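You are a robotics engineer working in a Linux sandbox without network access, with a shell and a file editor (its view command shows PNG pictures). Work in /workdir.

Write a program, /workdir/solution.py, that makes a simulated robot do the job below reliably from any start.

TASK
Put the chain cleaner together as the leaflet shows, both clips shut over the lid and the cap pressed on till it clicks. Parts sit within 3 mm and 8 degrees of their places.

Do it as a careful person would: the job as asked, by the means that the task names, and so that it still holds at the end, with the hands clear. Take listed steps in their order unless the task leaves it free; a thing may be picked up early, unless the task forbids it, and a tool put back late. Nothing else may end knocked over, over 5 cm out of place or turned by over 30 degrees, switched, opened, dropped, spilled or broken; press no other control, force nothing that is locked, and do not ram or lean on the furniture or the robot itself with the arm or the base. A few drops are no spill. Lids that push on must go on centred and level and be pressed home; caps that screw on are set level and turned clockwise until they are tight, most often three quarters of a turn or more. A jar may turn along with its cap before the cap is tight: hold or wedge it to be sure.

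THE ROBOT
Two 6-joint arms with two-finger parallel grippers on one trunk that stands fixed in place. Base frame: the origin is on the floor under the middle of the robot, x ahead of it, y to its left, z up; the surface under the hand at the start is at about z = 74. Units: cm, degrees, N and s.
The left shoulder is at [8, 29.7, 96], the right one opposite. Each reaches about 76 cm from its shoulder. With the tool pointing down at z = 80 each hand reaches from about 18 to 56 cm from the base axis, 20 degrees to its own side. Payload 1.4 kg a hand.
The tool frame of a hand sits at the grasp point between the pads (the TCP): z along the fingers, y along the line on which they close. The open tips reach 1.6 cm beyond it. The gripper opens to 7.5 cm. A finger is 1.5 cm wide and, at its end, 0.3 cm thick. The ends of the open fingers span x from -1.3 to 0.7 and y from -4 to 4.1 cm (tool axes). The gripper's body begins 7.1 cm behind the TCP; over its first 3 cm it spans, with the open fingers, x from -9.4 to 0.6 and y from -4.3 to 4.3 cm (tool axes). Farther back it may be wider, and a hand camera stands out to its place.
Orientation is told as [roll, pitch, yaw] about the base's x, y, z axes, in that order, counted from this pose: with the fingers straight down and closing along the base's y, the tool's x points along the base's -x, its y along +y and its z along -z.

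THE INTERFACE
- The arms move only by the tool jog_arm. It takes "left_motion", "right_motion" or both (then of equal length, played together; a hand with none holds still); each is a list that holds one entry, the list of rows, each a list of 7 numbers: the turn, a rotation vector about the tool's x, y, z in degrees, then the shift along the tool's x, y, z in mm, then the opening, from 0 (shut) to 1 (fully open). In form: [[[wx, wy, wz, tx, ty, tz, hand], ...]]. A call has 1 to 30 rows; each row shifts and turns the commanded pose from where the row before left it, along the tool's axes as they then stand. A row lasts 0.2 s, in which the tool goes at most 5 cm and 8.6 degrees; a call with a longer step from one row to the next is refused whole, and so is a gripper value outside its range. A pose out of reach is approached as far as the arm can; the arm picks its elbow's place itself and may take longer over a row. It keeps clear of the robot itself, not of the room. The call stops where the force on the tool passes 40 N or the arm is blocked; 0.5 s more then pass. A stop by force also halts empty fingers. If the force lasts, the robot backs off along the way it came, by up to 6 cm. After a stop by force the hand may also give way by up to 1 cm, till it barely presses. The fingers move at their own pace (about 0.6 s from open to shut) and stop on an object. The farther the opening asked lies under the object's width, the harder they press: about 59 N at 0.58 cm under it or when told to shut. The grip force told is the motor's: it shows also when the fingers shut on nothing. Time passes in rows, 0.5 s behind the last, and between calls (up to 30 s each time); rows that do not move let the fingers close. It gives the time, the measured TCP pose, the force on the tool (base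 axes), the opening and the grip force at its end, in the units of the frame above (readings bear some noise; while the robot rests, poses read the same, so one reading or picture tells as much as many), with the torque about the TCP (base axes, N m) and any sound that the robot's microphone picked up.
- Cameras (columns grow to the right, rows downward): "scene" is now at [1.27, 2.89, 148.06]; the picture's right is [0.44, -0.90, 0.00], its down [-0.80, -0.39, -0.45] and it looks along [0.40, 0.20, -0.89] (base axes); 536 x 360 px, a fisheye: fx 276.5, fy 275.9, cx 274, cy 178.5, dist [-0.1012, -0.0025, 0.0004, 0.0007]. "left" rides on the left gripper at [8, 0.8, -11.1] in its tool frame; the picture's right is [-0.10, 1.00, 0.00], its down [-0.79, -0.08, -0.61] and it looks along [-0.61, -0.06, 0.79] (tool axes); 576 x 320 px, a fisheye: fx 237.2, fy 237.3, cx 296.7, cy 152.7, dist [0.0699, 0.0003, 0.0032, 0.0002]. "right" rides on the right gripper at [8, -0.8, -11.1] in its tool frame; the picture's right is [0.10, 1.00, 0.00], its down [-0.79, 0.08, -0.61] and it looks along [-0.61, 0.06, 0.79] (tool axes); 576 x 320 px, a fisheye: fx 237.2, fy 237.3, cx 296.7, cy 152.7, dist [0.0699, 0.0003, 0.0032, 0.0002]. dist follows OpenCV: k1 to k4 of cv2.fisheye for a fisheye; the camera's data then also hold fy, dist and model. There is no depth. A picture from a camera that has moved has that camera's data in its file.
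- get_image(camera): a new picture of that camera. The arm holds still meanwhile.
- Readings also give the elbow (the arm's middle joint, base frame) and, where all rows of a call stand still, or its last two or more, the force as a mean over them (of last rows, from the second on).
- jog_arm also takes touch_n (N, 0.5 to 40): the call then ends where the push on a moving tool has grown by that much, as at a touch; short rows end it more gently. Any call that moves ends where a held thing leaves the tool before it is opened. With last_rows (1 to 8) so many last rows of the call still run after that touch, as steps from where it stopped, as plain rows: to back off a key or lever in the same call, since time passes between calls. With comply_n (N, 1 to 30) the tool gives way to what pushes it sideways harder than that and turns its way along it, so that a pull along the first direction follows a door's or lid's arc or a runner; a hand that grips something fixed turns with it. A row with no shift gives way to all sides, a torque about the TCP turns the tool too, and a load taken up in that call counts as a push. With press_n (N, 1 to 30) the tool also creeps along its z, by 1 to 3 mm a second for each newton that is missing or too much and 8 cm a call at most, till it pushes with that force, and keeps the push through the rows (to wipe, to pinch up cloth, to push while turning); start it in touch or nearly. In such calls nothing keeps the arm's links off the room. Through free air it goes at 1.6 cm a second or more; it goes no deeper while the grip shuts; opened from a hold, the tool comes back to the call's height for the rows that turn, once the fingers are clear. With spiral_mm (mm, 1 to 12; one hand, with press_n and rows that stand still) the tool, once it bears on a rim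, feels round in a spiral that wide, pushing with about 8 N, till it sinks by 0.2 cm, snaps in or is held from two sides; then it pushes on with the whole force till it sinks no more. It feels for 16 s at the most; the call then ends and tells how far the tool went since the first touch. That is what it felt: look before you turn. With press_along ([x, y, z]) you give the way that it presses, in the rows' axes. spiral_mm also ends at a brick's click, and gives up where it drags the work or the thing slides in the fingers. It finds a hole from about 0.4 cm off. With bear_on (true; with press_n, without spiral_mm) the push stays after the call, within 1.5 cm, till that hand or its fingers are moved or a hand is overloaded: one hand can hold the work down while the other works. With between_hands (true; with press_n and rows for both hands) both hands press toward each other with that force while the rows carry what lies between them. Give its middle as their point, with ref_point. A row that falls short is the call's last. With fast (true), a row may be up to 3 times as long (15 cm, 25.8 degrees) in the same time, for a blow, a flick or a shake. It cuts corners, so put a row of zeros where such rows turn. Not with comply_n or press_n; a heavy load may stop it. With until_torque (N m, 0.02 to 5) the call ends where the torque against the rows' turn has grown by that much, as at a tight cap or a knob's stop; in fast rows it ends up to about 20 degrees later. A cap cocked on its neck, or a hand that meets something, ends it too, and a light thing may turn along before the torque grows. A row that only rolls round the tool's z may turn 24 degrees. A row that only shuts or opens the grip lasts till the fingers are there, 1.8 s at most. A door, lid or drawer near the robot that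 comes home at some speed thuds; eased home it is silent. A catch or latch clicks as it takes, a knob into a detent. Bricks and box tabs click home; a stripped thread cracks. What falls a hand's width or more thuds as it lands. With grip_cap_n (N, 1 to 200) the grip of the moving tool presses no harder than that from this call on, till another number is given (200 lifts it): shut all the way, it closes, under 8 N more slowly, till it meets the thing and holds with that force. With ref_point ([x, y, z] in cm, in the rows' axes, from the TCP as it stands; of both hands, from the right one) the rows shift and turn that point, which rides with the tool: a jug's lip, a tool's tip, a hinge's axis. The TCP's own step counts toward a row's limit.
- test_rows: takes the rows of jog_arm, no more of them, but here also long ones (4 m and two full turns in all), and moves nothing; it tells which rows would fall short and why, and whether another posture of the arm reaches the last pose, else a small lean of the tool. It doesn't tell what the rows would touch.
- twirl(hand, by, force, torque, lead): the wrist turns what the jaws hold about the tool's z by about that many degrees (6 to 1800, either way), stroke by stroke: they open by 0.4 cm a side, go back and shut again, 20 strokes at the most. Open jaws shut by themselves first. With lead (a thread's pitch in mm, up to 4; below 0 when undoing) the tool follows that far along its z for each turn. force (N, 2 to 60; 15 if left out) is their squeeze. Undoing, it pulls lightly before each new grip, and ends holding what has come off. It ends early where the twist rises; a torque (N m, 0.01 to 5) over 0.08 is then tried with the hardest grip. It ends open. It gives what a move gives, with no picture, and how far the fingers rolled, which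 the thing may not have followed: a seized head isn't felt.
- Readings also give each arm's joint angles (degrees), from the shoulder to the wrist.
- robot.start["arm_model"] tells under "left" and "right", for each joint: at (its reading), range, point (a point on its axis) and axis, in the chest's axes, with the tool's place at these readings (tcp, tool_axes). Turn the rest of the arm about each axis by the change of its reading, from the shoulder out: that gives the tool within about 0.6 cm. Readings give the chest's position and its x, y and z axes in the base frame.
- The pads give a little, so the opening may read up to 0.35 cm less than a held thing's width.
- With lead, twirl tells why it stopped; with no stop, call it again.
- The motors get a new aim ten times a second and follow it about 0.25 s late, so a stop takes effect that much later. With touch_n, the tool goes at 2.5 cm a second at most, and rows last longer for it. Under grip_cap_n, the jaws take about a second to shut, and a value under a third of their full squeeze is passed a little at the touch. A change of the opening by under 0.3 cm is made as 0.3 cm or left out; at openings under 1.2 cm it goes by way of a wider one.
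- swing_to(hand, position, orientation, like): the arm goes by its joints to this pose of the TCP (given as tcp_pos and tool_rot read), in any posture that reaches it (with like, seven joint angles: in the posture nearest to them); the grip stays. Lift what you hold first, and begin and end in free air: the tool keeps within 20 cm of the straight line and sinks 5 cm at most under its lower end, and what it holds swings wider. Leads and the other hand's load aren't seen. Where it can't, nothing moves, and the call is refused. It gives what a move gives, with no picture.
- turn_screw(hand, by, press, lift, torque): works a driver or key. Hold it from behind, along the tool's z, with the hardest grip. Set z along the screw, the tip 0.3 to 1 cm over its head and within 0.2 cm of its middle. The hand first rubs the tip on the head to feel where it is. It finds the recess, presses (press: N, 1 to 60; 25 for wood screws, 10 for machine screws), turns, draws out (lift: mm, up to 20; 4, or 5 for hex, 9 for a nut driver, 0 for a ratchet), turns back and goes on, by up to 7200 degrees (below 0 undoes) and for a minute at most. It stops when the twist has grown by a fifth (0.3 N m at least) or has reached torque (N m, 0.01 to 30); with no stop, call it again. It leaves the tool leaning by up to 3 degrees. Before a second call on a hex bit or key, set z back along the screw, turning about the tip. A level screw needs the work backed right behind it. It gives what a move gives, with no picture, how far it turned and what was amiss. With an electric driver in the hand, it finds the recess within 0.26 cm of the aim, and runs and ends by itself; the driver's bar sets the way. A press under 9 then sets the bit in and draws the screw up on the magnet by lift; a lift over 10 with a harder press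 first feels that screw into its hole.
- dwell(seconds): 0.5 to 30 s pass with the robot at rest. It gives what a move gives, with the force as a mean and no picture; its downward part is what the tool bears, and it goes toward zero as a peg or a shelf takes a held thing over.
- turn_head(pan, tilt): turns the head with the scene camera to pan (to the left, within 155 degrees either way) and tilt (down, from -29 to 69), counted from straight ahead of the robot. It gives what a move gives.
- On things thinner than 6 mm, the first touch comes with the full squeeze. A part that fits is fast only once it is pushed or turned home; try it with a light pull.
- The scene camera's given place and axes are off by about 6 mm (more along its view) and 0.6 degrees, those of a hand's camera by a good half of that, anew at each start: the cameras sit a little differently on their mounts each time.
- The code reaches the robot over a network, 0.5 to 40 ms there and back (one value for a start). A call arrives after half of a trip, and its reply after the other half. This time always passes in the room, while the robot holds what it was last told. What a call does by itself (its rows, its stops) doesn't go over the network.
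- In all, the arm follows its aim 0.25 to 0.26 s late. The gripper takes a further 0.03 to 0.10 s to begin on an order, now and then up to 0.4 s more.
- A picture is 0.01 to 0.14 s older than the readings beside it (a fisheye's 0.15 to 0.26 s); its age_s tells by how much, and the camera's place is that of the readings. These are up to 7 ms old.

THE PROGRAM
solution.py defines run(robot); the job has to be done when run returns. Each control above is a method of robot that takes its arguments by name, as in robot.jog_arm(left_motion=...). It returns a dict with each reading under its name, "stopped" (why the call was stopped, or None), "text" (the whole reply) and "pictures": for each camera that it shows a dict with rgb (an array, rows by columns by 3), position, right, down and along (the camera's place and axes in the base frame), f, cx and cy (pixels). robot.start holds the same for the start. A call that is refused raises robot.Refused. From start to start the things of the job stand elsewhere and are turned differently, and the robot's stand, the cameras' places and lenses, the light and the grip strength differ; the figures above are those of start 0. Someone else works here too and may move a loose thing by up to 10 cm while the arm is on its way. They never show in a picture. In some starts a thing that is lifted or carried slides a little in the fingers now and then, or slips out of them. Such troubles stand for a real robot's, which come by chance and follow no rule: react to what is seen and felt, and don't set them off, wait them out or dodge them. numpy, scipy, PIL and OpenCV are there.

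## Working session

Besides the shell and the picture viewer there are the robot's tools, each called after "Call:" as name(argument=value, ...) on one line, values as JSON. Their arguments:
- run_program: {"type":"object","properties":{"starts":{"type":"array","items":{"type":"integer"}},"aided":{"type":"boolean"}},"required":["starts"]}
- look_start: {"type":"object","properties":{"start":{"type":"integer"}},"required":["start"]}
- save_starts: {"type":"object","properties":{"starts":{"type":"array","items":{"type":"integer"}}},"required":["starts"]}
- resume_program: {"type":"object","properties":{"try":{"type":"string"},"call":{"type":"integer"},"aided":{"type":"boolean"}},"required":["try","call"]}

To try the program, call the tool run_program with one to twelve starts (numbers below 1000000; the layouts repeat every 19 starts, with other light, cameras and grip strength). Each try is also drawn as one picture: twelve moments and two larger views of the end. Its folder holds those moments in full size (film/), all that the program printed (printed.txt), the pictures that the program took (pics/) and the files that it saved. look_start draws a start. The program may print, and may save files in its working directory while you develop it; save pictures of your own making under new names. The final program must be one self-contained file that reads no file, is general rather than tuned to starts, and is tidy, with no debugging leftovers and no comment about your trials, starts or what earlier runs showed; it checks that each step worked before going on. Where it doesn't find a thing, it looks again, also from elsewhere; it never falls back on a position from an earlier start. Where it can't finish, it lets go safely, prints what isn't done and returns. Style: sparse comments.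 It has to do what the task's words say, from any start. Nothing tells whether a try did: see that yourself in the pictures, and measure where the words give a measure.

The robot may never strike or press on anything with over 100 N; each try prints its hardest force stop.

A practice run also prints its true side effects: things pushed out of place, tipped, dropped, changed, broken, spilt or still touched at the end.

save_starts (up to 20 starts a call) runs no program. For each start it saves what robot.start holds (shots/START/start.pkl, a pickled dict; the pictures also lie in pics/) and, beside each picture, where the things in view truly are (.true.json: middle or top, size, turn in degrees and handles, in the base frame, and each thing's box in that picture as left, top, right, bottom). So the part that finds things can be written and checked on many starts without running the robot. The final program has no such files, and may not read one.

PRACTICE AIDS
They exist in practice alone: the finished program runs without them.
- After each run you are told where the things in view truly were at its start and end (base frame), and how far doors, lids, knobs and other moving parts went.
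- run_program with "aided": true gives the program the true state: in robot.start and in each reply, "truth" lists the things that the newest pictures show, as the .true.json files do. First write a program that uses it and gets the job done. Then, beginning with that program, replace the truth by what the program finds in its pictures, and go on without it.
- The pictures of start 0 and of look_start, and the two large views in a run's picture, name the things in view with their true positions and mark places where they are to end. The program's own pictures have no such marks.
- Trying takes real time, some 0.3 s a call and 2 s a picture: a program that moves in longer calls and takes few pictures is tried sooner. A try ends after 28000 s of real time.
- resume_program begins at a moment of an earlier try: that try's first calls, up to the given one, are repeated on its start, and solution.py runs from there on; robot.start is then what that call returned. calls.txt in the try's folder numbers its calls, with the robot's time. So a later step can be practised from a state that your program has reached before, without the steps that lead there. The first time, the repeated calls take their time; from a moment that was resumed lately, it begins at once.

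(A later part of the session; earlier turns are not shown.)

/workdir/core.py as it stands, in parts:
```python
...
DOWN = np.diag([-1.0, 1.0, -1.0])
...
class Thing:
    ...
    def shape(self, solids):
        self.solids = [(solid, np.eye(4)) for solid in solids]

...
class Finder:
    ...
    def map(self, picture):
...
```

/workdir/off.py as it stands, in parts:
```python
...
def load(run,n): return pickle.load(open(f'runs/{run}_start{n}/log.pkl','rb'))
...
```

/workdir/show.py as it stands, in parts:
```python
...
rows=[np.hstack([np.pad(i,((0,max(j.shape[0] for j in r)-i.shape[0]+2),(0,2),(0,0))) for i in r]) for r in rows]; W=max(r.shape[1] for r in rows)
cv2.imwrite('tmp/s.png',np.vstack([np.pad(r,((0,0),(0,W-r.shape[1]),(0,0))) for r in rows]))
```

```bash
cd /workdir; cat > lg.sh <<'E'
#!/bin/bash
# lg.sh run_start : compact log
grep -v '^      \[[0-9]*\] [lr]\|identify\|view \|<checkpoint\|DOWN\|IN?\|MOVED\|took\|^  File\|^    [a-z~].*(.*)$\|^ *~\|^ *^' /workdir/runs/$1/log.txt | cut -c1-${2:-110} | awk '{printf "%s | ", $0; if ($0 ~ /SEATED|FAILED|CLIP|STEP prep/) print ""}' | sed 's/  */ /g'; echo
E
chmod +x lg.sh; for s in 3 19 12 7; do echo "== $s"; ./lg.sh 027_start$s; done
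```

```text
== 3
STEP prepare () 0 | 
STEP fit ('magnet',) 0 | move tub left 0.2 [35.6 19.2] -20 | move magnet right 1.1 [34. 3.5] 150 | route left -0.7 20 -5 | HOP magnet 0 8 [ 0. -0. 0.] [-1.3 1. -1.4] -6.5 | SEATED magnet [0.1 0.4 0.6] 0.5 | 
STEP fit ('sponge',) 0 | move sponge left 0.8 [39. 46.] 30 | route left -0.5 34 -3.7 | HOP sponge 0 3 [-0. -0. -0.] [-0. -1.6 -0.8] -6.4 | SEATED sponge [-0.2 0.3 -0.3] 0.7 | 
STEP fit ('brush 1',) 0 | route left -0.2 16 -0.3 | HOP brush 1 0 0 [-0. -0. -0.] [-0.4 0.4 -0.7] -5.2 | SEATED brush 1 [ 0.3 -0.3 0.4] 0.8 | 
STEP fit ('paddle',) 0 | LOST paddle | FAILED the paddle is not where it was | 
STEP fit ('paddle',) 1 | route left -0.5 19 -2.9 | HOP paddle 0 0 [ 0. -0. -0.] [-0.8 0.6 -0.9] -4.2 | SEATED paddle [-0.2 -0.4 -0.5] 8.0 | 
 FAILED the paddle does not sit right | 
STEP fit ('paddle',) 2 | HOP paddle 0 0 [ 0. 0. -0.] [-0.6 -0.3 -0.7] -2.2 | HOP paddle 1 1 [0.1 0.3 0. ] [-0.4 -0.1 -0.6] -1.7 | HOP paddle 2 1 [ 0.3 0.5 -0. ] [ 2.7 -0.3 -1.3] 1.3 | HOP paddle 3 3 [ 0.3 0.5 -0. ] [-0.8 0.4 -0. ] -6.3 | FAILED the paddle jams | 
STEP fit ('paddle',) 3 | HOP paddle 0 0 [ 0. -0. -0.] [0.2 0.3 1. ] -6.3 | SEATED paddle [-0.3 -0.4 0.6] 3.3 | 
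STEP fit ('brush 2',) 0 | HOP brush 2 0 0 [-0. 0. 0.] [-0.5 -0.3 -0.1] -6.4 | SEATED brush 2 [-0.1 -0.4 0.1] 2.1 | 
STEP fit ('handle',) 0 | route left -0.7 46 -5.0 | HOP handle 0 0 [-0. -0. 0.] [ 1.4 0. -0.8] 2.2 | HOP handle 1 1 [-0. -0. 0.] [ 0.2 0.3 -0.3] 1.1 | HOP handle 2 1 [-0.2 -0.2 -0. ] [-0. -1.1 0.1] 1.8 | HOP handle 3 1 [-0.3 0. 0. ] [-1.7 0.5 0.2] -3.3 | SEATED handle [-0.4 0.3 2.3] 0.9 | 
STEP fit ('lid',) 0 | move lid right 0.6 [34. -4.] 30 | [535] jog_arm stopped in row 1 (right hand): the held thing left the tool; the commanded pose is now the me | FAILED the right arm stopped: stopped in row 1 (right hand): the held thing left the tool; the commanded pos | 
STEP fit ('lid',) 1 | move lid right 0.6 [34. -4.] 30 | route right -0.7 22 -5 | route left -0.7 25 -5.2 | HOP lid 0 2 [-0. -0. -0.] [-0.8 0.2 -0.1] -1.2 | HOP lid 1 4 [ 0.2 -0. 0.1] [ 0.7 -0.3 -0. ] 0.8 | HOP lid 2 7 [-0.1 0.1 0.1] [-0.7 0.2 0.1] 0.3 | HOP lid 3 1 [ 0.2 -0. 0.1] [-0.2 0.5 0.1] 0.0 | HOP lid 4 1 [-0.1 -0.2 -0.1] [-0.5 0.4 0.2] -2.2 | SEATED lid [-0.1 -0.1 0.8] 0.7 | 
STEP shut_clip (1,) 0 | CLIP 1 15 5.96 10.7 | 
 [668] jog_arm None heard: click | CLIP 1 25 5.66 21.6 heard: click | 
STEP shut_clip (-1,) 0 | route left -0.9 31 -6.9 | [694] jog_arm None heard: click | CLIP -1 15 6.54 13.4 heard: click | 
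STEP fit ('cap',) 0 | HOP cap 0 1 [-0. -0. -0.] [-0.3 -0.2 0.3] -5.9 | SEATED cap [-0.2 -0.1 -0.3] 1.1 | 
 PRESS 8 [2.2, -1.2, 11.1] [ 0.4 -0.5 -2.3] | [737] jog_arm None heard: snap | PRESS 14 [-2.8, 1.9, 17.8] [ 0.3 -0.1 -0.5] heard: snap | SEATED cap [-0.6 0.4 -1.7] 0.6 | 
ALL DONE | cpu 133.42360674399998 wall 1147.0218148231506 | 
== 19
STEP prepare () 0 | 
STEP fit ('magnet',) 0 | move sponge left 0.2 [41.5 31. ] 0 | move handle left 0.5 [34. 51.] 150 | move tub left 0.0 [35.6 19.2] -20 | HOP magnet 0 0 [-0. 0. 0.] [-1.5 0.7 0.3] -5.7 | SEATED magnet [-0.4 0. 0.3] 0.5 | 
STEP fit ('sponge',) 0 | HOP sponge 0 0 [-0. -0. 0.] [-0.1 1. 0.3] -6.2 | SEATED sponge [-0.1 0.9 -0.7] 1.1 | 
STEP fit ('brush 1',) 0 | HOP brush 1 0 0 [-0. 0. 0.] [-0.5 0.2 0.3] -6.6 | SEATED brush 1 [0.2 0.3 0.7] 1.0 | 
STEP fit ('paddle',) 0 | route left -0.7 24 -5 | HOP paddle 0 0 [ 0. -0. -0.] [-0.6 -0.1 0.5] -6.2 | SEATED paddle [ 0.1 -0. 0.5] 1.8 | 
STEP fit ('brush 2',) 0 | route left -0.2 18 0.3 | HOP brush 2 0 0 [ 0. 0. -0.] [-0.2 -0.1 1. ] -5.3 | SEATED brush 2 [0.1 0.1 0. ] 0.2 | 
STEP fit ('handle',) 0 | route left -0.8 50 -6.3 | HOP handle 0 4 [ 0. 0. -0.] [ 1.8 -0.9 0.1] 2.4 | HOP handle 1 2 [ 0. 0. -0.] [ 0.7 -0.7 0.7] 2.4 | HOP handle 2 1 [-0.1 0.1 -0. ] [ 0.8 -0.7 0.7] 2.4 | HOP handle 3 1 [-0.1 0.1 0. ] [ 0.5 -0.6 1.2] 2.3 | HOP handle 4 1 [-0.2 0.2 0. ] [0.5 0.3 1.3] 2.3 | HOP handle 5 2 [-0.4 0.1 -0. ] [-0.3 0.5 1.9] 2.2 | HOP handle 6 3 [-0.5 -0.4 0. ] [-0.3 -0.4 1.6] 2.4 | HOP handle 7 4 [-0.7 0. -0. ] [ 0. -0.1 1.7] 2.2 | HOP handle 8 4 [-0.9 -0.1 0. ] [-0.9 -0.7 1.8] 2.0 | HOP handle 9 1 [-0.1 1. -0. ] [-1.5 1.5 1.7] -2.0 | SEATED handle [-0.6 0.3 2.4] 0.8 | 
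STEP fit ('lid',) 0 | move lid right 0.1 [34. -1.5] 0 | [458] jog_arm None right hand out of reach, approached as far as the arm can: row 9 (row 9: the arm would m | FAILED the right arm stopped: out of reach | 
 route right -0.7 7 -5 | STEP fit ('lid',) 1 | route left -1.1 23 -9.6 | LOST lid | FAILED the lid is not where it was | 
STEP fit ('lid',) 2 | HOP lid 0 2 [-0. 0. 0.] [-0.1 0. 0. ] -2.8 | SEATED lid [-0.2 -0.3 0.4] 0.3 | 
STEP shut_clip (1,) 0 | route left -0.0 23 1.4 | [558] jog_arm None heard: click | CLIP 1 15 5.71 9.2 heard: click | 
STEP shut_clip (-1,) 0 | [575] jog_arm None heard: click | CLIP -1 15 6.55 12.5 heard: click | 
STEP fit ('cap',) 0 | HOP cap 0 0 [0. 0. 0.] [ 0.2 -0.6 0.6] -4.6 | SEATED cap [-0.2 0.1 -0.7] 0.3 | 
 PRESS 8 [-0.8, -0.1, 11.2] [ 1.4 -0.4 -1.7] | [622] jog_arm None heard: snap | PRESS 14 [-2.6, 0.6, 17.2] [ 1.4 -0.1 0.2] heard: snap | SEATED cap [-0.1 0. -1.8] 0.5 | 
ALL DONE | cpu 104.488245726 wall 917.0694580078125 | 
== 12
STEP prepare () 0 | 
STEP fit ('magnet',) 0 | move paddle left 0.0 [36.5 48.5] 30 | FAILED the paddle has moved | 
STEP fit ('magnet',) 1 | move paddle left 0.0 [36.5 48.5] 30 | move tub right 0.7 [35.6 19.2] -95 | move tub left 0.2 [35.6 19.2] -20 | route left -1.0 46 -8.3 | move magnet right 0.0 [26.5 3.5] 135 | route right -0.1 35 1.2 | route left -0.7 21 -5.3 | route right -0.5 42 1.3 | HOP magnet 0 1 [-0. 0. -0.] [-0.5 0.6 0.4] -0.1 | HOP magnet 1 3 [ 0.1 -0.2 0. ] [ 0.4 -0.3 1.2] 0.2 | HOP magnet 2 2 [-0.2 -0.1 0. ] [0.4 0.5 0.7] 0.3 | HOP magnet 3 2 [-0.4 -0.3 -0. ] [-0.6 0.4 3.6] 0.0 | HOP magnet 4 5 [-0.2 -0.5 0. ] [-0.1 -0.9 4.9] 0.0 | HOP magnet 5 4 [-0.3 -0.2 0. ] [-0.5 -0. 7.3] 0.2 | HOP magnet 6 0 [ 0.5 -0. 0. ] [0.2 1. 7.6] -0.2 | HOP magnet 7 2 [ 0.4 -0.3 -0. ] [ 0.2 -0.9 8.4] -0.1 | HOP magnet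 8 8 [0.9 0. 0. ] [0.7 0.9 2. ] -0.4 | HOP magnet 9 5 [ 0.7 -0.1 0. ] [0.5 0.5 5.3] -0.5 | HOP magnet 10 4 [-0.7 -0.4 0. ] [ 0.8 -0.4 8.2] -0.1 | HOP magnet 11 5 [-0.7 -0.4 0. ] [-0.5 -1.2 1.6] -0.2 | HOP magnet 12 3 [-0.9 -0.3 0. ] [-0.5 1.1 4. ] -0.3 | HOP magnet 13 8 [-0.9 -0.3 0. ] [-0.9 -0.3 6. ] -0.0 | HOP magnet 14 2 [1.4 0.1 0. ] [0.3 1.1 2.3] -2.2 | FAILED the magnet jams | 
 route left -0.7 25 -5 | STEP fit ('magnet',) 2 | HOP magnet 0 0 [-0. 0. 0.] [ 0.5 -0.8 0. ] 0.2 | HOP magnet 1 6 [-0.1 0.1 -0. ] [-0. 0.1 1.1] -5.3 | SEATED magnet [-0.4 0.2 0.2] 0.2 | 
STEP fit ('sponge',) 0 | move sponge left 0.5 [36.5 38.5] -30 | route left -0.7 20 -5 | HOP sponge 0 0 [-0. -0. -0.] [0.2 0.9 0.8] -4.5 | SEATED sponge [-0.3 0.6 0.1] 0.3 | 
STEP fit ('brush 1',) 0 | route left -0.7 20 -5.5 | HOP brush 1 0 0 [-0. 0. 0.] [-0.4 0.4 0.1] -7.6 | SEATED brush 1 [ 0.4 -0.1 0.1] 0.3 | 
STEP fit ('paddle',) 0 | HOP paddle 0 0 [0. 0. 0.] [-0.3 0.3 0.3] -6.0 | SEATED paddle [ 0.1 -0.6 0.7] 1.3 | 
STEP fit ('brush 2',) 0 | route left -0.2 15 0.2 | HOP brush 2 0 1 [ 0. -0. 0.] [-0.8 -0.1 0.2] -6.6 | SEATED brush 2 [-0.3 -0.2 0.1] 1.7 | 
STEP fit ('handle',) 0 | route left -0.9 28 -7.5 | HOP handle 0 0 [0. 0. 0.] [ 2.4 -1.9 -0.5] 2.3 | HOP handle 1 3 [0. 0. 0.] [ 1.2 -0.2 1. ] 2.0 | HOP handle 2 2 [-0.1 0. 0. ] [ 0.8 -0.2 0.7] 2.2 | HOP handle 3 1 [-0.1 0.1 0. ] [-1. 0.5 1. ] -4.0 | SEATED handle [-0.8 0.7 2.3] 0.4 | 
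STEP fit ('lid',) 0 | move lid right 0.2 [31.5 1. ] 0 | route right -0.7 30 -5 | route left -1.2 23 -10.0 | HOP lid 0 1 [-0. -0. 0.] [ 0. -0.5 0. ] 0.3 | HOP lid 1 1 [-0.1 0.2 0. ] [-0.1 -0.2 0. ] -1.9 | SEATED lid [-0.2 -0.2 0.9] 0.7 | 
STEP shut_clip (1,) 0 | CLIP 1 15 6.0 10.5 | 
 CLIP 1 25 5.95 20.8 | 
 CLIP 1 36 5.94 32.4 | 
 CLIP 1 48 5.9 44.2 | 
 FAILED a clip does not shut | 
STEP shut_clip (1,) 1 | CLIP 1 15 6.0 11.6 | 
 CLIP 1 25 5.97 20.5 | 
 [778] jog_arm None heard: click | CLIP 1 36 5.65 31.6 heard: click | 
STEP shut_clip (-1,) 0 | route left -0.9 30 -6.7 | route right -0.8 27 1.0 | [810] jog_arm None heard: click | CLIP -1 15 6.54 12.0 heard: click | 
STEP fit ('cap',) 0 | move cap right 0.0 [29. 1.] 45 | [836] jog_arm None right hand out of reach, approached as far as the arm can: row 1 (row 1: the arm would m | FAILED the right arm stopped: out of reach | 
 [837] jog_arm None left hand out of reach, approached as far as the arm can: row 1 (row 1: the arm would me | FAILED the left arm stopped: out of reach | 
 [838] jog_arm None left hand out of reach, approached as far as the arm can: row 1 (row 1: the arm would me | FAILED the left arm stopped: out of reach | 
Traceback (most recent call last): | <run_path>.Stopped: the left arm stopped: out of reach | | cpu 133.87060313499998 wall 1196.3085718154907 | 
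== 7
STEP prepare () 0 | 
STEP fit ('magnet',) 0 | move brush 1 left 0.2 [31.5 -1.5] -60 | LOST handle | move tub left 0.2 [38.3 23.1] 63 | LOST tub | FAILED the tub is not where it was | 
STEP fit ('magnet',) 1 | move tub left 0.3 [38.3 23.1] -12 | LOST tub | FAILED the tub is not where it was | 
STEP fit ('magnet',) 2 | FAILED the tub was not found | 
STEP fit ('magnet',) 3 | FAILED the tub was not found | 
Traceback (most recent call last): | <run_path>.Failed: the tub was not found | | cpu 96.35640124800001 wall 409.6065585613251 | 
```

```bash
cd /workdir && grep -h -B6 'out of reach, app\|left the tool;' runs/027_start{3,12,19}/log.txt | grep -v '^  FAILED\|checkpoint' | cut -c1-260; echo; sed -n '/STEP fit/,$p' runs/027_start7/log.txt | grep -v view | head -50 | cut -c1-150
```

```text
STEP fit ('lid',) 0
  move lid right 0.6 [34. -4.] 30
      [529] r lid 0.84 err [ -5.4 -10.6   0.5] -0.9
      [531] r lid 0.91 err [ -5.5 -10.6   0.6] -1.1
      [533] r lid 0.94 err [ -5.7 -10.4   0.6] -1.1
   [535] jog_arm stopped in row 1 (right hand): the held thing left the tool; the commanded pose is now the measured one stopped in row 1 (right hand): the held thing left the tool; the commanded pose is now the measured one
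--
      [818] r cap 0.90 err [-4.1 -2.7  0.4] 0.0
      [820] r cap 0.76 err [-4.  -2.2  0.4] 0.0
    took cap width 2.03 13.7
      [823] r cap 0.93 err [-4.1 -2.3 -0.9] 0.0
      [825] r cap 0.93 err [-4.4 -2.  -0.9] 0.0
      [835] r cap 0.93 err [-3.6 -1.2 -0.7] 0.0
   [836] jog_arm None right hand out of reach, approached as far as the arm can: row 1 (row 1: the arm would meet the other arm; short by 1.4 cm and 1.0 degrees)
   [837] jog_arm None left hand out of reach, approached as far as the arm can: row 1 (row 1: the arm would meet the other arm; short by 2.1 cm and 2.0 degrees)
   [838] jog_arm None left hand out of reach, approached as far as the arm can: row 1 (row 1: the arm would meet the other arm; short by 2.4 cm and 2.0 degrees)
--
      [437] r lid 0.83 err [-8.7 -6.3  0.5] 0.1
      [439] r lid 0.78 err [-8.5 -6.1  0.5] 0.1
      [441] r lid 0.73 err [-8.  -6.6  0.5] 0.0
    took lid width 4.37 17.5
      [447] r lid 0.76 err [-8.4 -6.7 -0.5] -0.0
      [449] r lid 0.80 err [-8.  -7.9  0.4] -0.1
   [458] jog_arm None right hand out of reach, approached as far as the arm can: row 9 (row 9: the arm would meet the other arm; short by 0.9 cm and 0.0 degrees)

STEP fit ('magnet',) 0
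  <checkpoint 50 >
  move brush 1 left 0.2 [31.5 -1.5] -60
      [53] l brush 1 0.83 tub 0.66 brush 2 0.70 handle 0.20 err [ 6.9 -7.1  0.5] -0.5
      identify handle [44.3 25.6] 95 0.48 0.65
      identify handle [44.3 25.6] -83 0.45 0.71
    LOST handle
      [55] l brush 1 0.75 tub 0.65 brush 2 0.50 err [ 6.9 -6.9  0.5] -0.5
      [57] l brush 1 0.46 tub 0.54 err [ 7.  -7.1  0.5] -0.6
    took brush 1 width 1.94 17.7
      [59] l brush 1 0.52 err [ 7.2 -8.3  0.5] -0.5
      [61] l brush 1 0.62 err [ 6.7 -7.   0.7] -0.5
      [63] l brush 1 0.50 err [ 4.1 -7.6  1.6] -0.5
      [68] l brush 1 0.67 tub 0.81 err [ 4.5 -8.   0.5] -1.4
  move tub left 0.2 [38.3 23.1] 63
      [70] l tub 0.86 err [ 5.9 -8.5 -0. ] -1.0
      [72] l tub 0.82 err [ 6.3 -8.3 -0. ] -0.9
      [74] l tub 0.80 err [ 6.2 -8.6 -0. ] -0.9
    took tub width 4.4 17.6
      [79] l tub 0.77 err [  5.3 -10.2  -0. ] -0.6
      [81] l tub 0.80 err [ 6.2 -9.5 -0.6] -0.5
      [83] l tub 0.85 err [ 6.9 -7.1  0.3] -0.4
      [92] l tub 0.06 err [ 22.6 -28.3 -16. ] 5.8
      identify tub [35.1 24.4] 75 0.47 0.57
      identify tub [35.3 24.8] -105 0.45 0.52
    LOST tub
  FAILED the tub is not where it was
  <checkpoint 92 failed>
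STEP fit ('magnet',) 1
  <checkpoint 93 >
      MOVED cap 0.35
      [95] l lid 0.67 cap 0.47 err [ 7.7 -7.1  0.5] -0.9
      identify tub [35.6 25.3] 62 0.56 0.65
      identify tub [36.1 25.3] -118 0.49 0.6
      identify tub [34.1 22. ] -110 0.48 0.52
      identify tub [33.6 21.2] 60 0.44 0.5
      identify handle [46.6 26.3] 98 0.45 0.56
      identify handle [46.4 26.3] -83 0.45 0.56
      [109] l sponge 0.64 paddle 0.83 lid 0.83 err [  6.  -10.1   0. ] -2.8
      identify tub [32.1 23. ] 53 0.56 1.07
      identify tub [32.5 22.9] -113 0.51 0.55
      identify handle [40.  22.7] 152 0.47 0.99
      identify handle [40.  22.5] -30 0.45 0.85
      [124] l sponge 0.86 brush 1 0.61 paddle 0.85 brush 2 0.67 err [  5.6 -10.3   0. ] -2.9
      identify tub [32.1 22.8] 55 0.66 1.4
      identify tub [33.  23.6] -128 0.63 1.03
      identify handle [39.9 22.5] 152 0.67 1.34
      identify handle [39.9 22.5] -30 0.66 1.1
  move tub left 0.3 [38.3 23.1] -12
      [126] l tub 0.82 err [ 7.  -6.9  0. ] -0.5
```

```bash
cd /workdir && export OMP_NUM_THREADS=1 OPENBLAS_NUM_THREADS=1 && cat > raw.py <<'E'
from off import *
# raw.py run start scale calls... : whole pictures
run,n,sc=sys.argv[1],int(sys.argv[2]),float(sys.argv[3]); want=list(map(int,sys.argv[4:])); ims=[]
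for e in load(run,n):
    if e[0]=='pic' and e[5] in want:
        im=cv2.resize((255*(e[2]['rgb'][...,::-1]/255.)**0.8).astype(np.uint8),(int(576*sc),int(320*sc)),interpolation=cv2.INTER_CUBIC)
        if e[1]!='scene': im=cv2.rotate(im,cv2.ROTATE_180)
        im=np.ascontiguousarray(im); cv2.putText(im,f'{e[5]} {e[1]}',(2,12),0,.45,(0,0,255),1); ims.append(im)
k=max(1,int(1400/ims[0].shape[1]))
while len(ims)%k and len(ims)>k: ims.append(ims[0]*0)
cv2.imwrite('tmp/s.png',np.vstack([np.hstack(ims[i:i+k]) for i in range(0,len(ims),k)]))
E
python3 - <<'E'
from off import *
for e in load('027',7):
    if e[0]=='pic' and e[5]<95:
        print(e[5],e[1][0],[(t['centre'],t['yaw'],t.get('tilt')) for t in e[4] if 'black handle' in t['name']], end='; ')
E
python3 raw.py 027 7 1.2 53 83; grep -n 'handle' runs/027_start7/log.txt | head -12 | cut -c1-140
```

```text
2 l [([43.4, 26.1, 75.1], 96.0, 0)]; 4 r [([43.4, 26.1, 75.1], 96.0, 0)]; 7 s [([43.4, 26.1, 75.1], 96.0, 0)]; 10 s [([43.4, 26.1, 75.1], 96.0, 0)]; 13 s [([43.4, 26.1, 75.1], 96.0, 0)]; 20 l [([43.4, 26.1, 75.1], 96.0, 0)]; 28 s [([43.4, 26.1, 75.1], 96.0, 0)]; 31 s [([43.4, 26.1, 75.1], 96.0, 0)]; 34 s [([43.4, 26.1, 75.1], 96.0, 0)]; 41 l [([43.4, 26.1, 75.1], 96.0, 0)]; 43 l [([43.4, 26.1, 75.1], 96.0, 0)]; 47 l [([43.4, 26.1, 75.1], 96.0, 0)]; 50 l [([43.4, 26.1, 75.1], 96.0, 0)]; 53 l [([43.4, 26.1, 75.1], 96.0, 0)]; 55 l [([43.4, 26.1, 75.1], 96.0, 0)]; 57 l [([43.4, 26.1, 75.1], 96.0, 0)]; 59 l [([43.4, 26.1, 75.1], 96.0, 0)]; 61 l [([43.4, 26.1, 75.1], 96.0, 0)]; 63 l [([43.4, 26.1, 75.1], 96.0, 0)]; 68 l [([43.4, 26.1, 75.1], 96.0, 0)]; 70 l [([43.4, 26.1, 75.1], 96.0, 0)]; 72 l [([43.4, 26.1, 75.1], 96.0, 0)]; 74 l [([43.4, 26.1, 75.1], 96.0, 0)]; 79 l [([43.4, 26.1, 75.1], 96.0, 0)]; 81 l [([43.4, 26.1, 75.1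], 96.0, 0)]; 83 l [([43.4, 26.1, 75.1], 96.0, 0)]; 92 l [([44.3, 26.6, 75.1], 94.0, 0)]; 19:      identify handle [44.9 25.1] 95 0.75 1.61
20:      identify handle [44.6 25.3] -85 0.74 1.24
25:      [50] l tub 0.66 sponge 0.92 brush 1 0.85 paddle 0.88 handle 0.67 err [ 6.4 -8.9 -0. ] -0.7
30:      [53] l brush 1 0.83 tub 0.66 brush 2 0.70 handle 0.20 err [ 6.9 -7.1  0.5] -0.5
31:      identify handle [44.3 25.6] 95 0.48 0.65
32:      identify handle [44.3 25.6] -83 0.45 0.71
33:    LOST handle
63:      identify handle [46.6 26.3] 98 0.45 0.56
64:      identify handle [46.4 26.3] -83 0.45 0.56
68:      identify handle [40.  22.7] 152 0.47 0.99
69:      identify handle [40.  22.5] -30 0.45 0.85
73:      identify handle [39.9 22.5] 152 0.67 1.34
```

View /workdir/tmp/s.png

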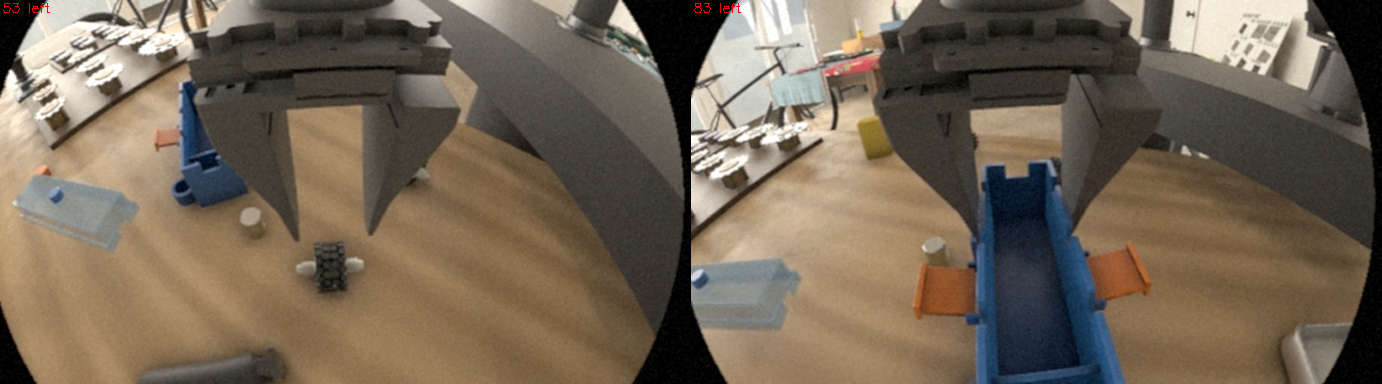

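```bash
cd /workdir; awk '/checkpoint.*insert/{c++} c==1' runs/027_start12/log.txt | grep -v 'view\|route' | grep -v '\] l' | cut -c1-125 | sed -n '1,12p;30,52p'; echo ....; sed -n "/STEP fit ('paddle',) 0/,/STEP fit ('paddle',) 3/p" runs/027_start3/log.txt | grep -v 'view\|route\|identify\|\] l' | cut -c1-125
```

```text
  <checkpoint 166 insert>
      [179] r magnet 0.71 tub 0.81 rel.err [ 0.7 -0.5 -0.2] 0.1 true [ 0.6  0.4 41.5] y-18 t1
      MOVED magnet 0.6
      [182] r magnet 0.72 tub 0.80 rel.err [ 0.5  0.5 -0.1] 0.1 true [ 1.3 -1.4 15.5] y-18 t1
      [186] r magnet 0.70 tub 0.65 rel.err [ 0.1 -0.1 -0.4] 1.1 true [ 0.9 -2.4 13.5] y-18 t5
    HOP magnet 0 1 [-0.  0. -0.] [-0.5  0.6  0.4] -0.1
    HOP magnet 1 3 [ 0.1 -0.2  0. ] [ 0.4 -0.3  1.2] 0.2
      [196] r magnet 0.81 tub 0.81 rel.err [ 0.2 -0.   0.4] 0.3 true [ 0.6 -1.5 11.5] y-18 t5
    HOP magnet 2 2 [-0.2 -0.1  0. ] [0.4 0.5 0.7] 0.3
    HOP magnet 3 2 [-0.4 -0.3 -0. ] [-0.6  0.4  3.6] 0.0
      [206] r magnet 0.66 tub 0.83 rel.err [-0.4 -0.7  0.6] 0.3 true [ 3.4 -0.5 15.5] y-15 t5
    HOP magnet 4 5 [-0.2 -0.5  0. ] [-0.1 -0.9  4.9] 0.0
    IN? -1.9
    DOWN 0 0.86 2.51 [-3.6, 1.2, 2.9]
      [288] r magnet 0.76 tub 0.72 rel.err [ 0.9  5.1 -1.6] 0.2 true [-0.  -2.7 10.5] y-19 t7
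    DOWN 1 0.9 2.52 [-0.9, -0.6, 6.8]
      [291] r magnet 0.75 tub 0.71 rel.err [ 0.1  5.4 -1.5] 0.1 true [ 0.9 -2.4 10.5] y-20 t7
    DOWN 2 0.91 2.52 [3.0, -2.9, 5.0]
      [294] r magnet 0.76 tub 0.74 rel.err [ 0.2  5.8 -1.4] 0.1 true [ 0.9 -2.4 10.5] y-20 t7
    DOWN 3 0.92 2.52 [2.6, -3.1, 6.5]
      [297] r magnet 0.72 tub 0.75 rel.err [ 0.2  6.2 -1.2] 0.2 true [ 0.9 -2.4 10.5] y-20 t7
    DOWN 4 0.94 2.52 [-1.9, -0.8, 5.3]
      [300] r magnet 0.78 tub 0.78 rel.err [ 0.2  6.3 -1.2] 0.2 true [ 0.9 -2.4 10.5] y-20 t7
    DOWN 5 0.94 2.52 [0.8, -1.6, 5.4]
      [303] r magnet 0.74 tub 0.79 rel.err [ 0.1  6.5 -1.2] 0.3 true [ 0.9 -2.4 10.5] y-20 t7
    DOWN 6 0.94 2.52 [2.6, -2.1, 5.2]
      [306] r magnet 0.74 tub 0.76 rel.err [ 0.2  6.6 -1.1] 0.2 true [ 0.9 -2.4 10.5] y-20 t7
  FAILED the magnet jams
  <checkpoint 306 failed>
      MOVED magnet 0.25
STEP fit ('magnet',) 2
  <checkpoint 331 >
    took magnet width 1.46 41.6
....
STEP fit ('paddle',) 0
  <checkpoint 262 >
    LOST paddle
  FAILED the paddle is not where it was
  <checkpoint 265 failed>
STEP fit ('paddle',) 1
  <checkpoint 267 >
    took paddle width 1.95 20.3
  <checkpoint 285 insert>
      [302] r paddle 0.47 tub 0.72 rel.err [ 0.2  0.8 -0.1] 1.1 true [ 1.1 -0.7 38. ] y-1 t4
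      [305] r paddle 0.57 tub 0.73 rel.err [ 0.2 -0.1  0.2] 1.0 true [ 2.  -0.3 15. ] y-1 t4
      [308] r paddle 0.57 tub 0.70 rel.err [ 0.2 -0.3  0.3] 0.0 true [ 1.7  0.6 12. ] y-1 t4
    HOP paddle 0 0 [ 0. -0. -0.] [-0.8  0.6 -0.9] -4.2
      [311] r paddle 0.45 tub 0.69 rel.err [-0.4  0.3 -0. ] 0.2 true [0.8 0.3 6. ] y-1 t5
    IN? -3.8
    DOWN 0 0.59 0.82 [-1.7, 1.1, -0.9]
      [314] r paddle 0.38 tub 0.69 rel.err [-0.6 -0.3  0.3] 0.8 true [0.8 0.3 2. ] y-1 t4
    DOWN 1 0.23 0.47 [-3.0, 0.2, 0.3]
      MOVED paddle 0.25
      [317] r paddle 0.43 tub 0.67 rel.err [-3.9 -0.2 -1.6] 0.9 true [ 0.8  0.3 -0. ] y-1 t4
    DOWN 2 -0.16 0.25 [-1.0, 0.8, -0.8]
      MOVED paddle 0.24
      [321] r paddle 0.50 tub 0.70 rel.err [-0.8 -0.5 -0.4] -6.3 true [ 0.8  0.3 -0. ] y-1 t0
    SEATED paddle [-0.2 -0.4 -0.5] 8.0
  FAILED the paddle does not sit right
  <checkpoint 321 failed>
STEP fit ('paddle',) 2
  <checkpoint 322 >
      MOVED paddle 0.49
      MOVED paddle 0.49
      MOVED paddle 0.54
    took paddle width 1.99 19.7
  <checkpoint 340 insert>
      MOVED paddle 0.29
      [347] r paddle 0.39 tub 0.73 rel.err [-0.3  0.9  0.7] 2.4 true [ 3. -0. 36.] y-3 t6
      [350] r paddle 0.23 tub 0.74 rel.err [-0.4  1.2  0.3] 2.1 true [ 6.8 -1.9 13. ] y-2 t6
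      [354] r paddle 0.23 tub 0.72 rel.err [-0.3  1.   0.7] 2.4 true [ 2.4 -1.3 12. ] y-3 t6
    HOP paddle 0 0 [ 0.  0. -0.] [-0.6 -0.3 -0.7] -2.2
      MOVED paddle 0.54
      MOVED paddle 0.04
      [357] r paddle 0.41 tub 0.72 rel.err [0.5 1.1 1.6] 1.3 true [-0.8 -1.3  7. ] y-2 t5
    IN? -1.1
    HOP paddle 1 1 [0.1 0.3 0. ] [-0.4 -0.1 -0.6] -1.7
      [363] r paddle 0.25 tub 0.74 rel.err [-0.4  0.7  1.5] 1.7 true [ 3.3 -1.  11. ] y-2 t4
    HOP paddle 2 1 [ 0.3  0.5 -0. ] [ 2.7 -0.3 -1.3] 1.3
    HOP paddle 3 3 [ 0.3  0.5 -0. ] [-0.8  0.4 -0. ] -6.3
      MOVED paddle 0.13
      [372] r paddle 0.24 tub 0.73 rel.err [0.  0.4 0.3] 1.1 true [-0.2 -0.   3. ] y-1 t3
    IN? -6.4
    DOWN 0 0.33 0.6 [-3.6, 1.5, -1.5]
      [375] r paddle 0.06 tub 0.72 rel.err [-1.6  0.1  4. ] 0.9 true [-0.2 -0.  -0. ] y-1 t2
    DOWN 1 0.4 0.38 [1.8, -1.2, 0.4]
      [378] r paddle 0.10 tub 0.74 rel.err [-1.9  0.2  3.9] 1.0 true [-0.2 -0.  -0. ] y-1 t2
    DOWN 2 0.39 0.36 [0.4, 0.6, 2.3]
      MOVED paddle 0.03
      [381] r paddle 0.24 tub 0.68 rel.err [-1.9  0.2  4. ] 1.0 true [-0.2 -0.  -0. ] y-1 t2
    DOWN 3 0.4 0.37 [1.3, -0.2, 3.8]
      [384] r paddle 0.10 tub 0.69 rel.err [-2.1  0.2  4.2] 1.1 true [-0.2 -0.  -0. ] y-1 t2
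    DOWN 4 0.42 0.37 [1.2, -0.5, 2.0]
      [387] r paddle 0.03 tub 0.68 rel.err [-2.1  0.2  4.2] 1.0 true [-0.2 -0.  -0. ] y-1 t2
    DOWN 5 0.42 0.36 [3.2, -1.8, 1.5]
      [390] r paddle 0.07 tub 0.68 rel.err [-2.1  0.3  4. ] 1.1 true [-0.2 -0.  -0. ] y-1 t3
    DOWN 6 0.4 0.34 [0.1, 0.1, 1.4]
      MOVED paddle 0.03
      [393] r paddle 0.29 tub 0.69 rel.err [-3.5  0.2 -1.5] 1.0 true [-0.2 -0.  -0. ] y-1 t2
  FAILED the paddle jams
  <checkpoint 393 failed>
STEP fit ('paddle',) 3
```

```bash
cd /workdir && wc -l src/* *.py *.sh && cat build.sh && cat exp.py && cat dev.py
```

```text
    94 src/a_base.py
    77 src/b_shapes.py
    59 src/c_models.py
   125 src/d_picture.py
    74 src/e_kin.py
   307 src/g_world.py
   160 src/h_rig.py
   142 src/i_find.py
   279 src/j_plan.py
   191 src/k_hands.py
   374 src/m_job.py
  1882 core.py
    14 crop.py
    83 dev.py
     5 ed.py
    19 exp.py
    12 exp_r.py
    18 exp_self.py
    25 exp_sp.py
   153 geo.py
    15 lib0.py
    68 lib1.py
    14 mont.py
    57 off.py
    19 plotlay.py
    11 raw.py
    25 show.py
    66 shp.py
  1984 solution.py
    16 t1.py
     5 t10.py
    16 t11.py
    12 t12.py
    13 t13.py
    12 t14.py
    11 t15.py
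    24 t16.py
    18 t17.py
    21 t18.py
    10 t19.py
    17 t2.py
    12 t20.py
    11 t21.py
    30 t22.py
    15 t23.py
    15 t24.py
    26 t25.py
    17 t26.py
    21 t27.py
     8 t28.py
    45 t3.py
     8 t30.py
    20 t4.py
    29 t5.py
    33 t6.py
    18 t7.py
    13 t8.py
     7 t9.py
    40 tubm.py
     4 build.sh
     3 lg.sh
    15 res.sh
  6917 total
#!/bin/bash
cd /workdir; cat src/[a-y]_*.py > core.py
if [ "$1" = final ]; then cat core.py src/z_run.py | grep -v '#D$' > solution.py; else cat core.py dev.py ${1:-exp.py} > solution.py; fi
python3 -m py_compile solution.py
def leaflet(job):
    t=[t for e in LOG if e[0]=='pic' for t in e[4] or [] if t['name']=='leaflet']
    if t:
        c=np.array(t[0]['centre']); q=job.rig.arms['left'].kin.inverse(shift(*(c[:2]-32*unit(c[:2]-(6,30))),92)@turn(z=np.degrees(np.arctan2(c[1]-30,c[0]-6)))@turn(y=-55)@pose(DOWN))
        if q is not None: job.travel('left',q,OPEN); job.rig.look('left'); job.park('left')
def run(robot):
    job=begin(robot); t0=_time.process_time(); w0=_time.time()
    try:
        job.attempt(job.prepare)
        for name in list(SEATS)[:7]:
            job.attempt(job.fit,name,tries=4); job.done.append(name)
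        for s in (1,-1): job.attempt(job.shut_clip,s,tries=2)
        job.attempt(job.fit,'cap',tries=3)
        for h in HANDS: job.park(h)
        say('ALL DONE')
        leaflet(job)
    except Exception: say(_tb.format_exc())
    say('cpu',_time.process_time()-t0,'wall',_time.time()-w0)
    save()


import pickle as _pk, time as _time, traceback as _tb
LOG = []
_f = None
def say(*a):
    global _f
    if _f is None: _f = open('log.txt', 'w')
    np.set_printoptions(precision=1, suppress=True, linewidth=200)
    print(*a, file=_f); _f.flush()
def _snap(w):
    return dict(x=w.x.copy(), P=w.P.astype(np.float32), arms={h: (a.q.copy(), a.aim.copy(), a.width) for h, a in w.arms.items()},
                things={n: (t.parent, None if t.T is None else t.T.copy()) for n, t in w.things.items()}, clips=dict(w.clips), wood=dict(w.wood), mounts=dict(w.mounts))
class Spy:
    def __init__(s, r): s.r = r; s.start = r.start; s.Refused = r.Refused; s.n = 0; s.truth = r.start.get('truth'); s.rig = None
    def __getattr__(s, k):
        def call(**kw):
            rep = getattr(s.r, k)(**kw); s.n += 1
            if k == 'get_image':
                s.truth = rep.get('truth'); s.last = len(LOG)
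                LOG.append(('pic', kw['camera'], rep['pictures'][kw['camera']], _snap(s.rig.world), s.truth, s.n))
            elif k != 'test_rows':
                extra = [l for l in rep['text'].split('\n') if not l.startswith(('left_', 'right_', 'time', 'chest', 'head')) and 'joints allow' not in l]
                if rep['stopped'] or any(extra): say('   [%d] %s' % (s.n, k), rep['stopped'], ' | '.join(extra)[:300])
                LOG.append(('go', k, {a: b for a, b in rep.items() if a not in ('pictures', 'truth', 'text')}, {h: a.aim.copy() for h, a in s.rig.arms.items()}, s.n))
            return rep
        return call
_TR = {'cleaner tub': 'tub', 'round magnet': 'magnet', 'sponge': 'sponge', 'brush': 'brush', 'paddle': 'paddle', 'cleaner lid': 'lid', 'black handle': 'handle', 'filler': 'cap'}
VERBOSE = False
def true_things(lay):
    out = {}; b = 0
    for t in lay or []:
        for k, v in _TR.items():
            if k in t['name']:
                if v == 'brush': b += 1; v = f'brush {b}'
                out[v] = (np.array(t['centre']), t['yaw'], t.get('tilt', 0))
    return out
_MID = {'tub': (0, -1.1, 2.4), 'magnet': (0, 0, 1.1), 'sponge': (0, 0, 2.7), 'handle': (0, 0, 1.15), 'lid': (0, 0, 1.85), 'cap': (0, 0, .65)}
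def report(job, hand, share):
    w = job.world; spy = job.rig.robot; tr = true_things(spy.truth); s = f'      [{spy.n}] {hand[0]}'; E = {}
    LOG[spy.last] = LOG[spy.last][:6] + (_snap(w),)
    for n, v in share.items():
        if n in HANDS or v is None: continue
        s += f' {n} {v:.2f}'; kind = KINDS[n]; T = w.pose(n); c = apply(T, np.array(_MID.get(kind, (0, 0, 0.))))
        cand = [t for k, t in tr.items() if KINDS[k] == kind]
        if cand:
            t = min(cand, key=lambda t: np.linalg.norm(t[0] - c)); p = PERIOD.get(kind, 180); E[n] = (c - t[0], wrap(yaw_of(T) - t[1], p) if p else 0, t)
    keys = list(E)
    if len(keys) == 2 and keys[1] == 'tub' and w.things[keys[0]].parent:
        R = w.pose('tub')[:3, :3].T; t, u = E[keys[0]][2], E['tub'][2]
        s += f' rel.err {10 * R @ (E[keys[0]][0] - E["tub"][0])} {E[keys[0]][1] - E["tub"][1]:.1f}'
        place = SEATS[keys[0]].place if keys[0] != 'cap' else SEATS['lid'].place @ SEATS['cap'].place
        s += f' true {10 * (turn(z=-u[1])[:3, :3] @ (t[0] - u[0]) + _MID["tub"] - apply(place, np.array(_MID.get(KINDS[keys[0]], (0, 0, 0.)))))} y{wrap(t[1] - u[1], 180):.0f} t{t[2]}'
    elif keys: s += f' err {10 * E[keys[0]][0]} {E[keys[0]][1]:.1f}'
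    say(s)
def save(): _pk.dump(LOG, open('log.pkl', 'wb'))
def begin(robot):
    spy = Spy(robot); job = Job(spy); spy.rig = job.rig
    return job
CHECK = {}
def _plain(o, skip): return {k: v for k, v in vars(o).items() if k not in skip}
def checkpoint(job, label=''):
    spy = job.rig.robot
    if not hasattr(spy, 'n'): return
    CHECK[spy.n] = _pk.dumps(dict(world=_plain(job.world, ('arms', 'things', 'slot', 'found')), things={n: _plain(t, ('solids',)) for n, t in job.things.items()},
        arms={h: _plain(a, ()) | {'kin': vars(a.kin)} for h, a in job.rig.arms.items()}, finder=_plain(job.finder, ('world',)),
        job=_plain(job, ('rig', 'world', 'things', 'finder', 'planner', 'picture')), still=job.rig.still))
    say(f'  <checkpoint {spy.n} {label}>'); _pk.dump(CHECK, open('check.pkl', 'wb'))
def revive(robot, run, n):
    c = _pk.loads(_pk.load(open(f'/workdir/runs/{run}/check.pkl', 'rb'))[n])
    if 'arm_model' not in robot.start:
        class R: pass
        first = _pk.load(open('/workdir/shots/0/start.pkl', 'rb')); real = robot; robot = R(); robot.start = first; robot.Refused = getattr(real, 'Refused', None)
    else: real = robot
    spy = Spy(robot); job = Job(spy); spy.rig = job.rig; spy.r = real; spy.n = n
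    vars(job.world).update(c['world']); job.world.set_clips({}); vars(job.finder).update(c['finder']); vars(job).update(c['job']); job.rig.still = c['still']
    for k, v in c['things'].items():
        t = job.things[k]; vars(t).update(v)
        if t.parent in HANDS and t.width is None: t.width = c['arms'][t.parent]['width'] + .1

    for h, v in c['arms'].items():
        a = job.rig.arms[h]; vars(a.kin).update(v.pop('kin')); vars(a).update(v)
    return job
```

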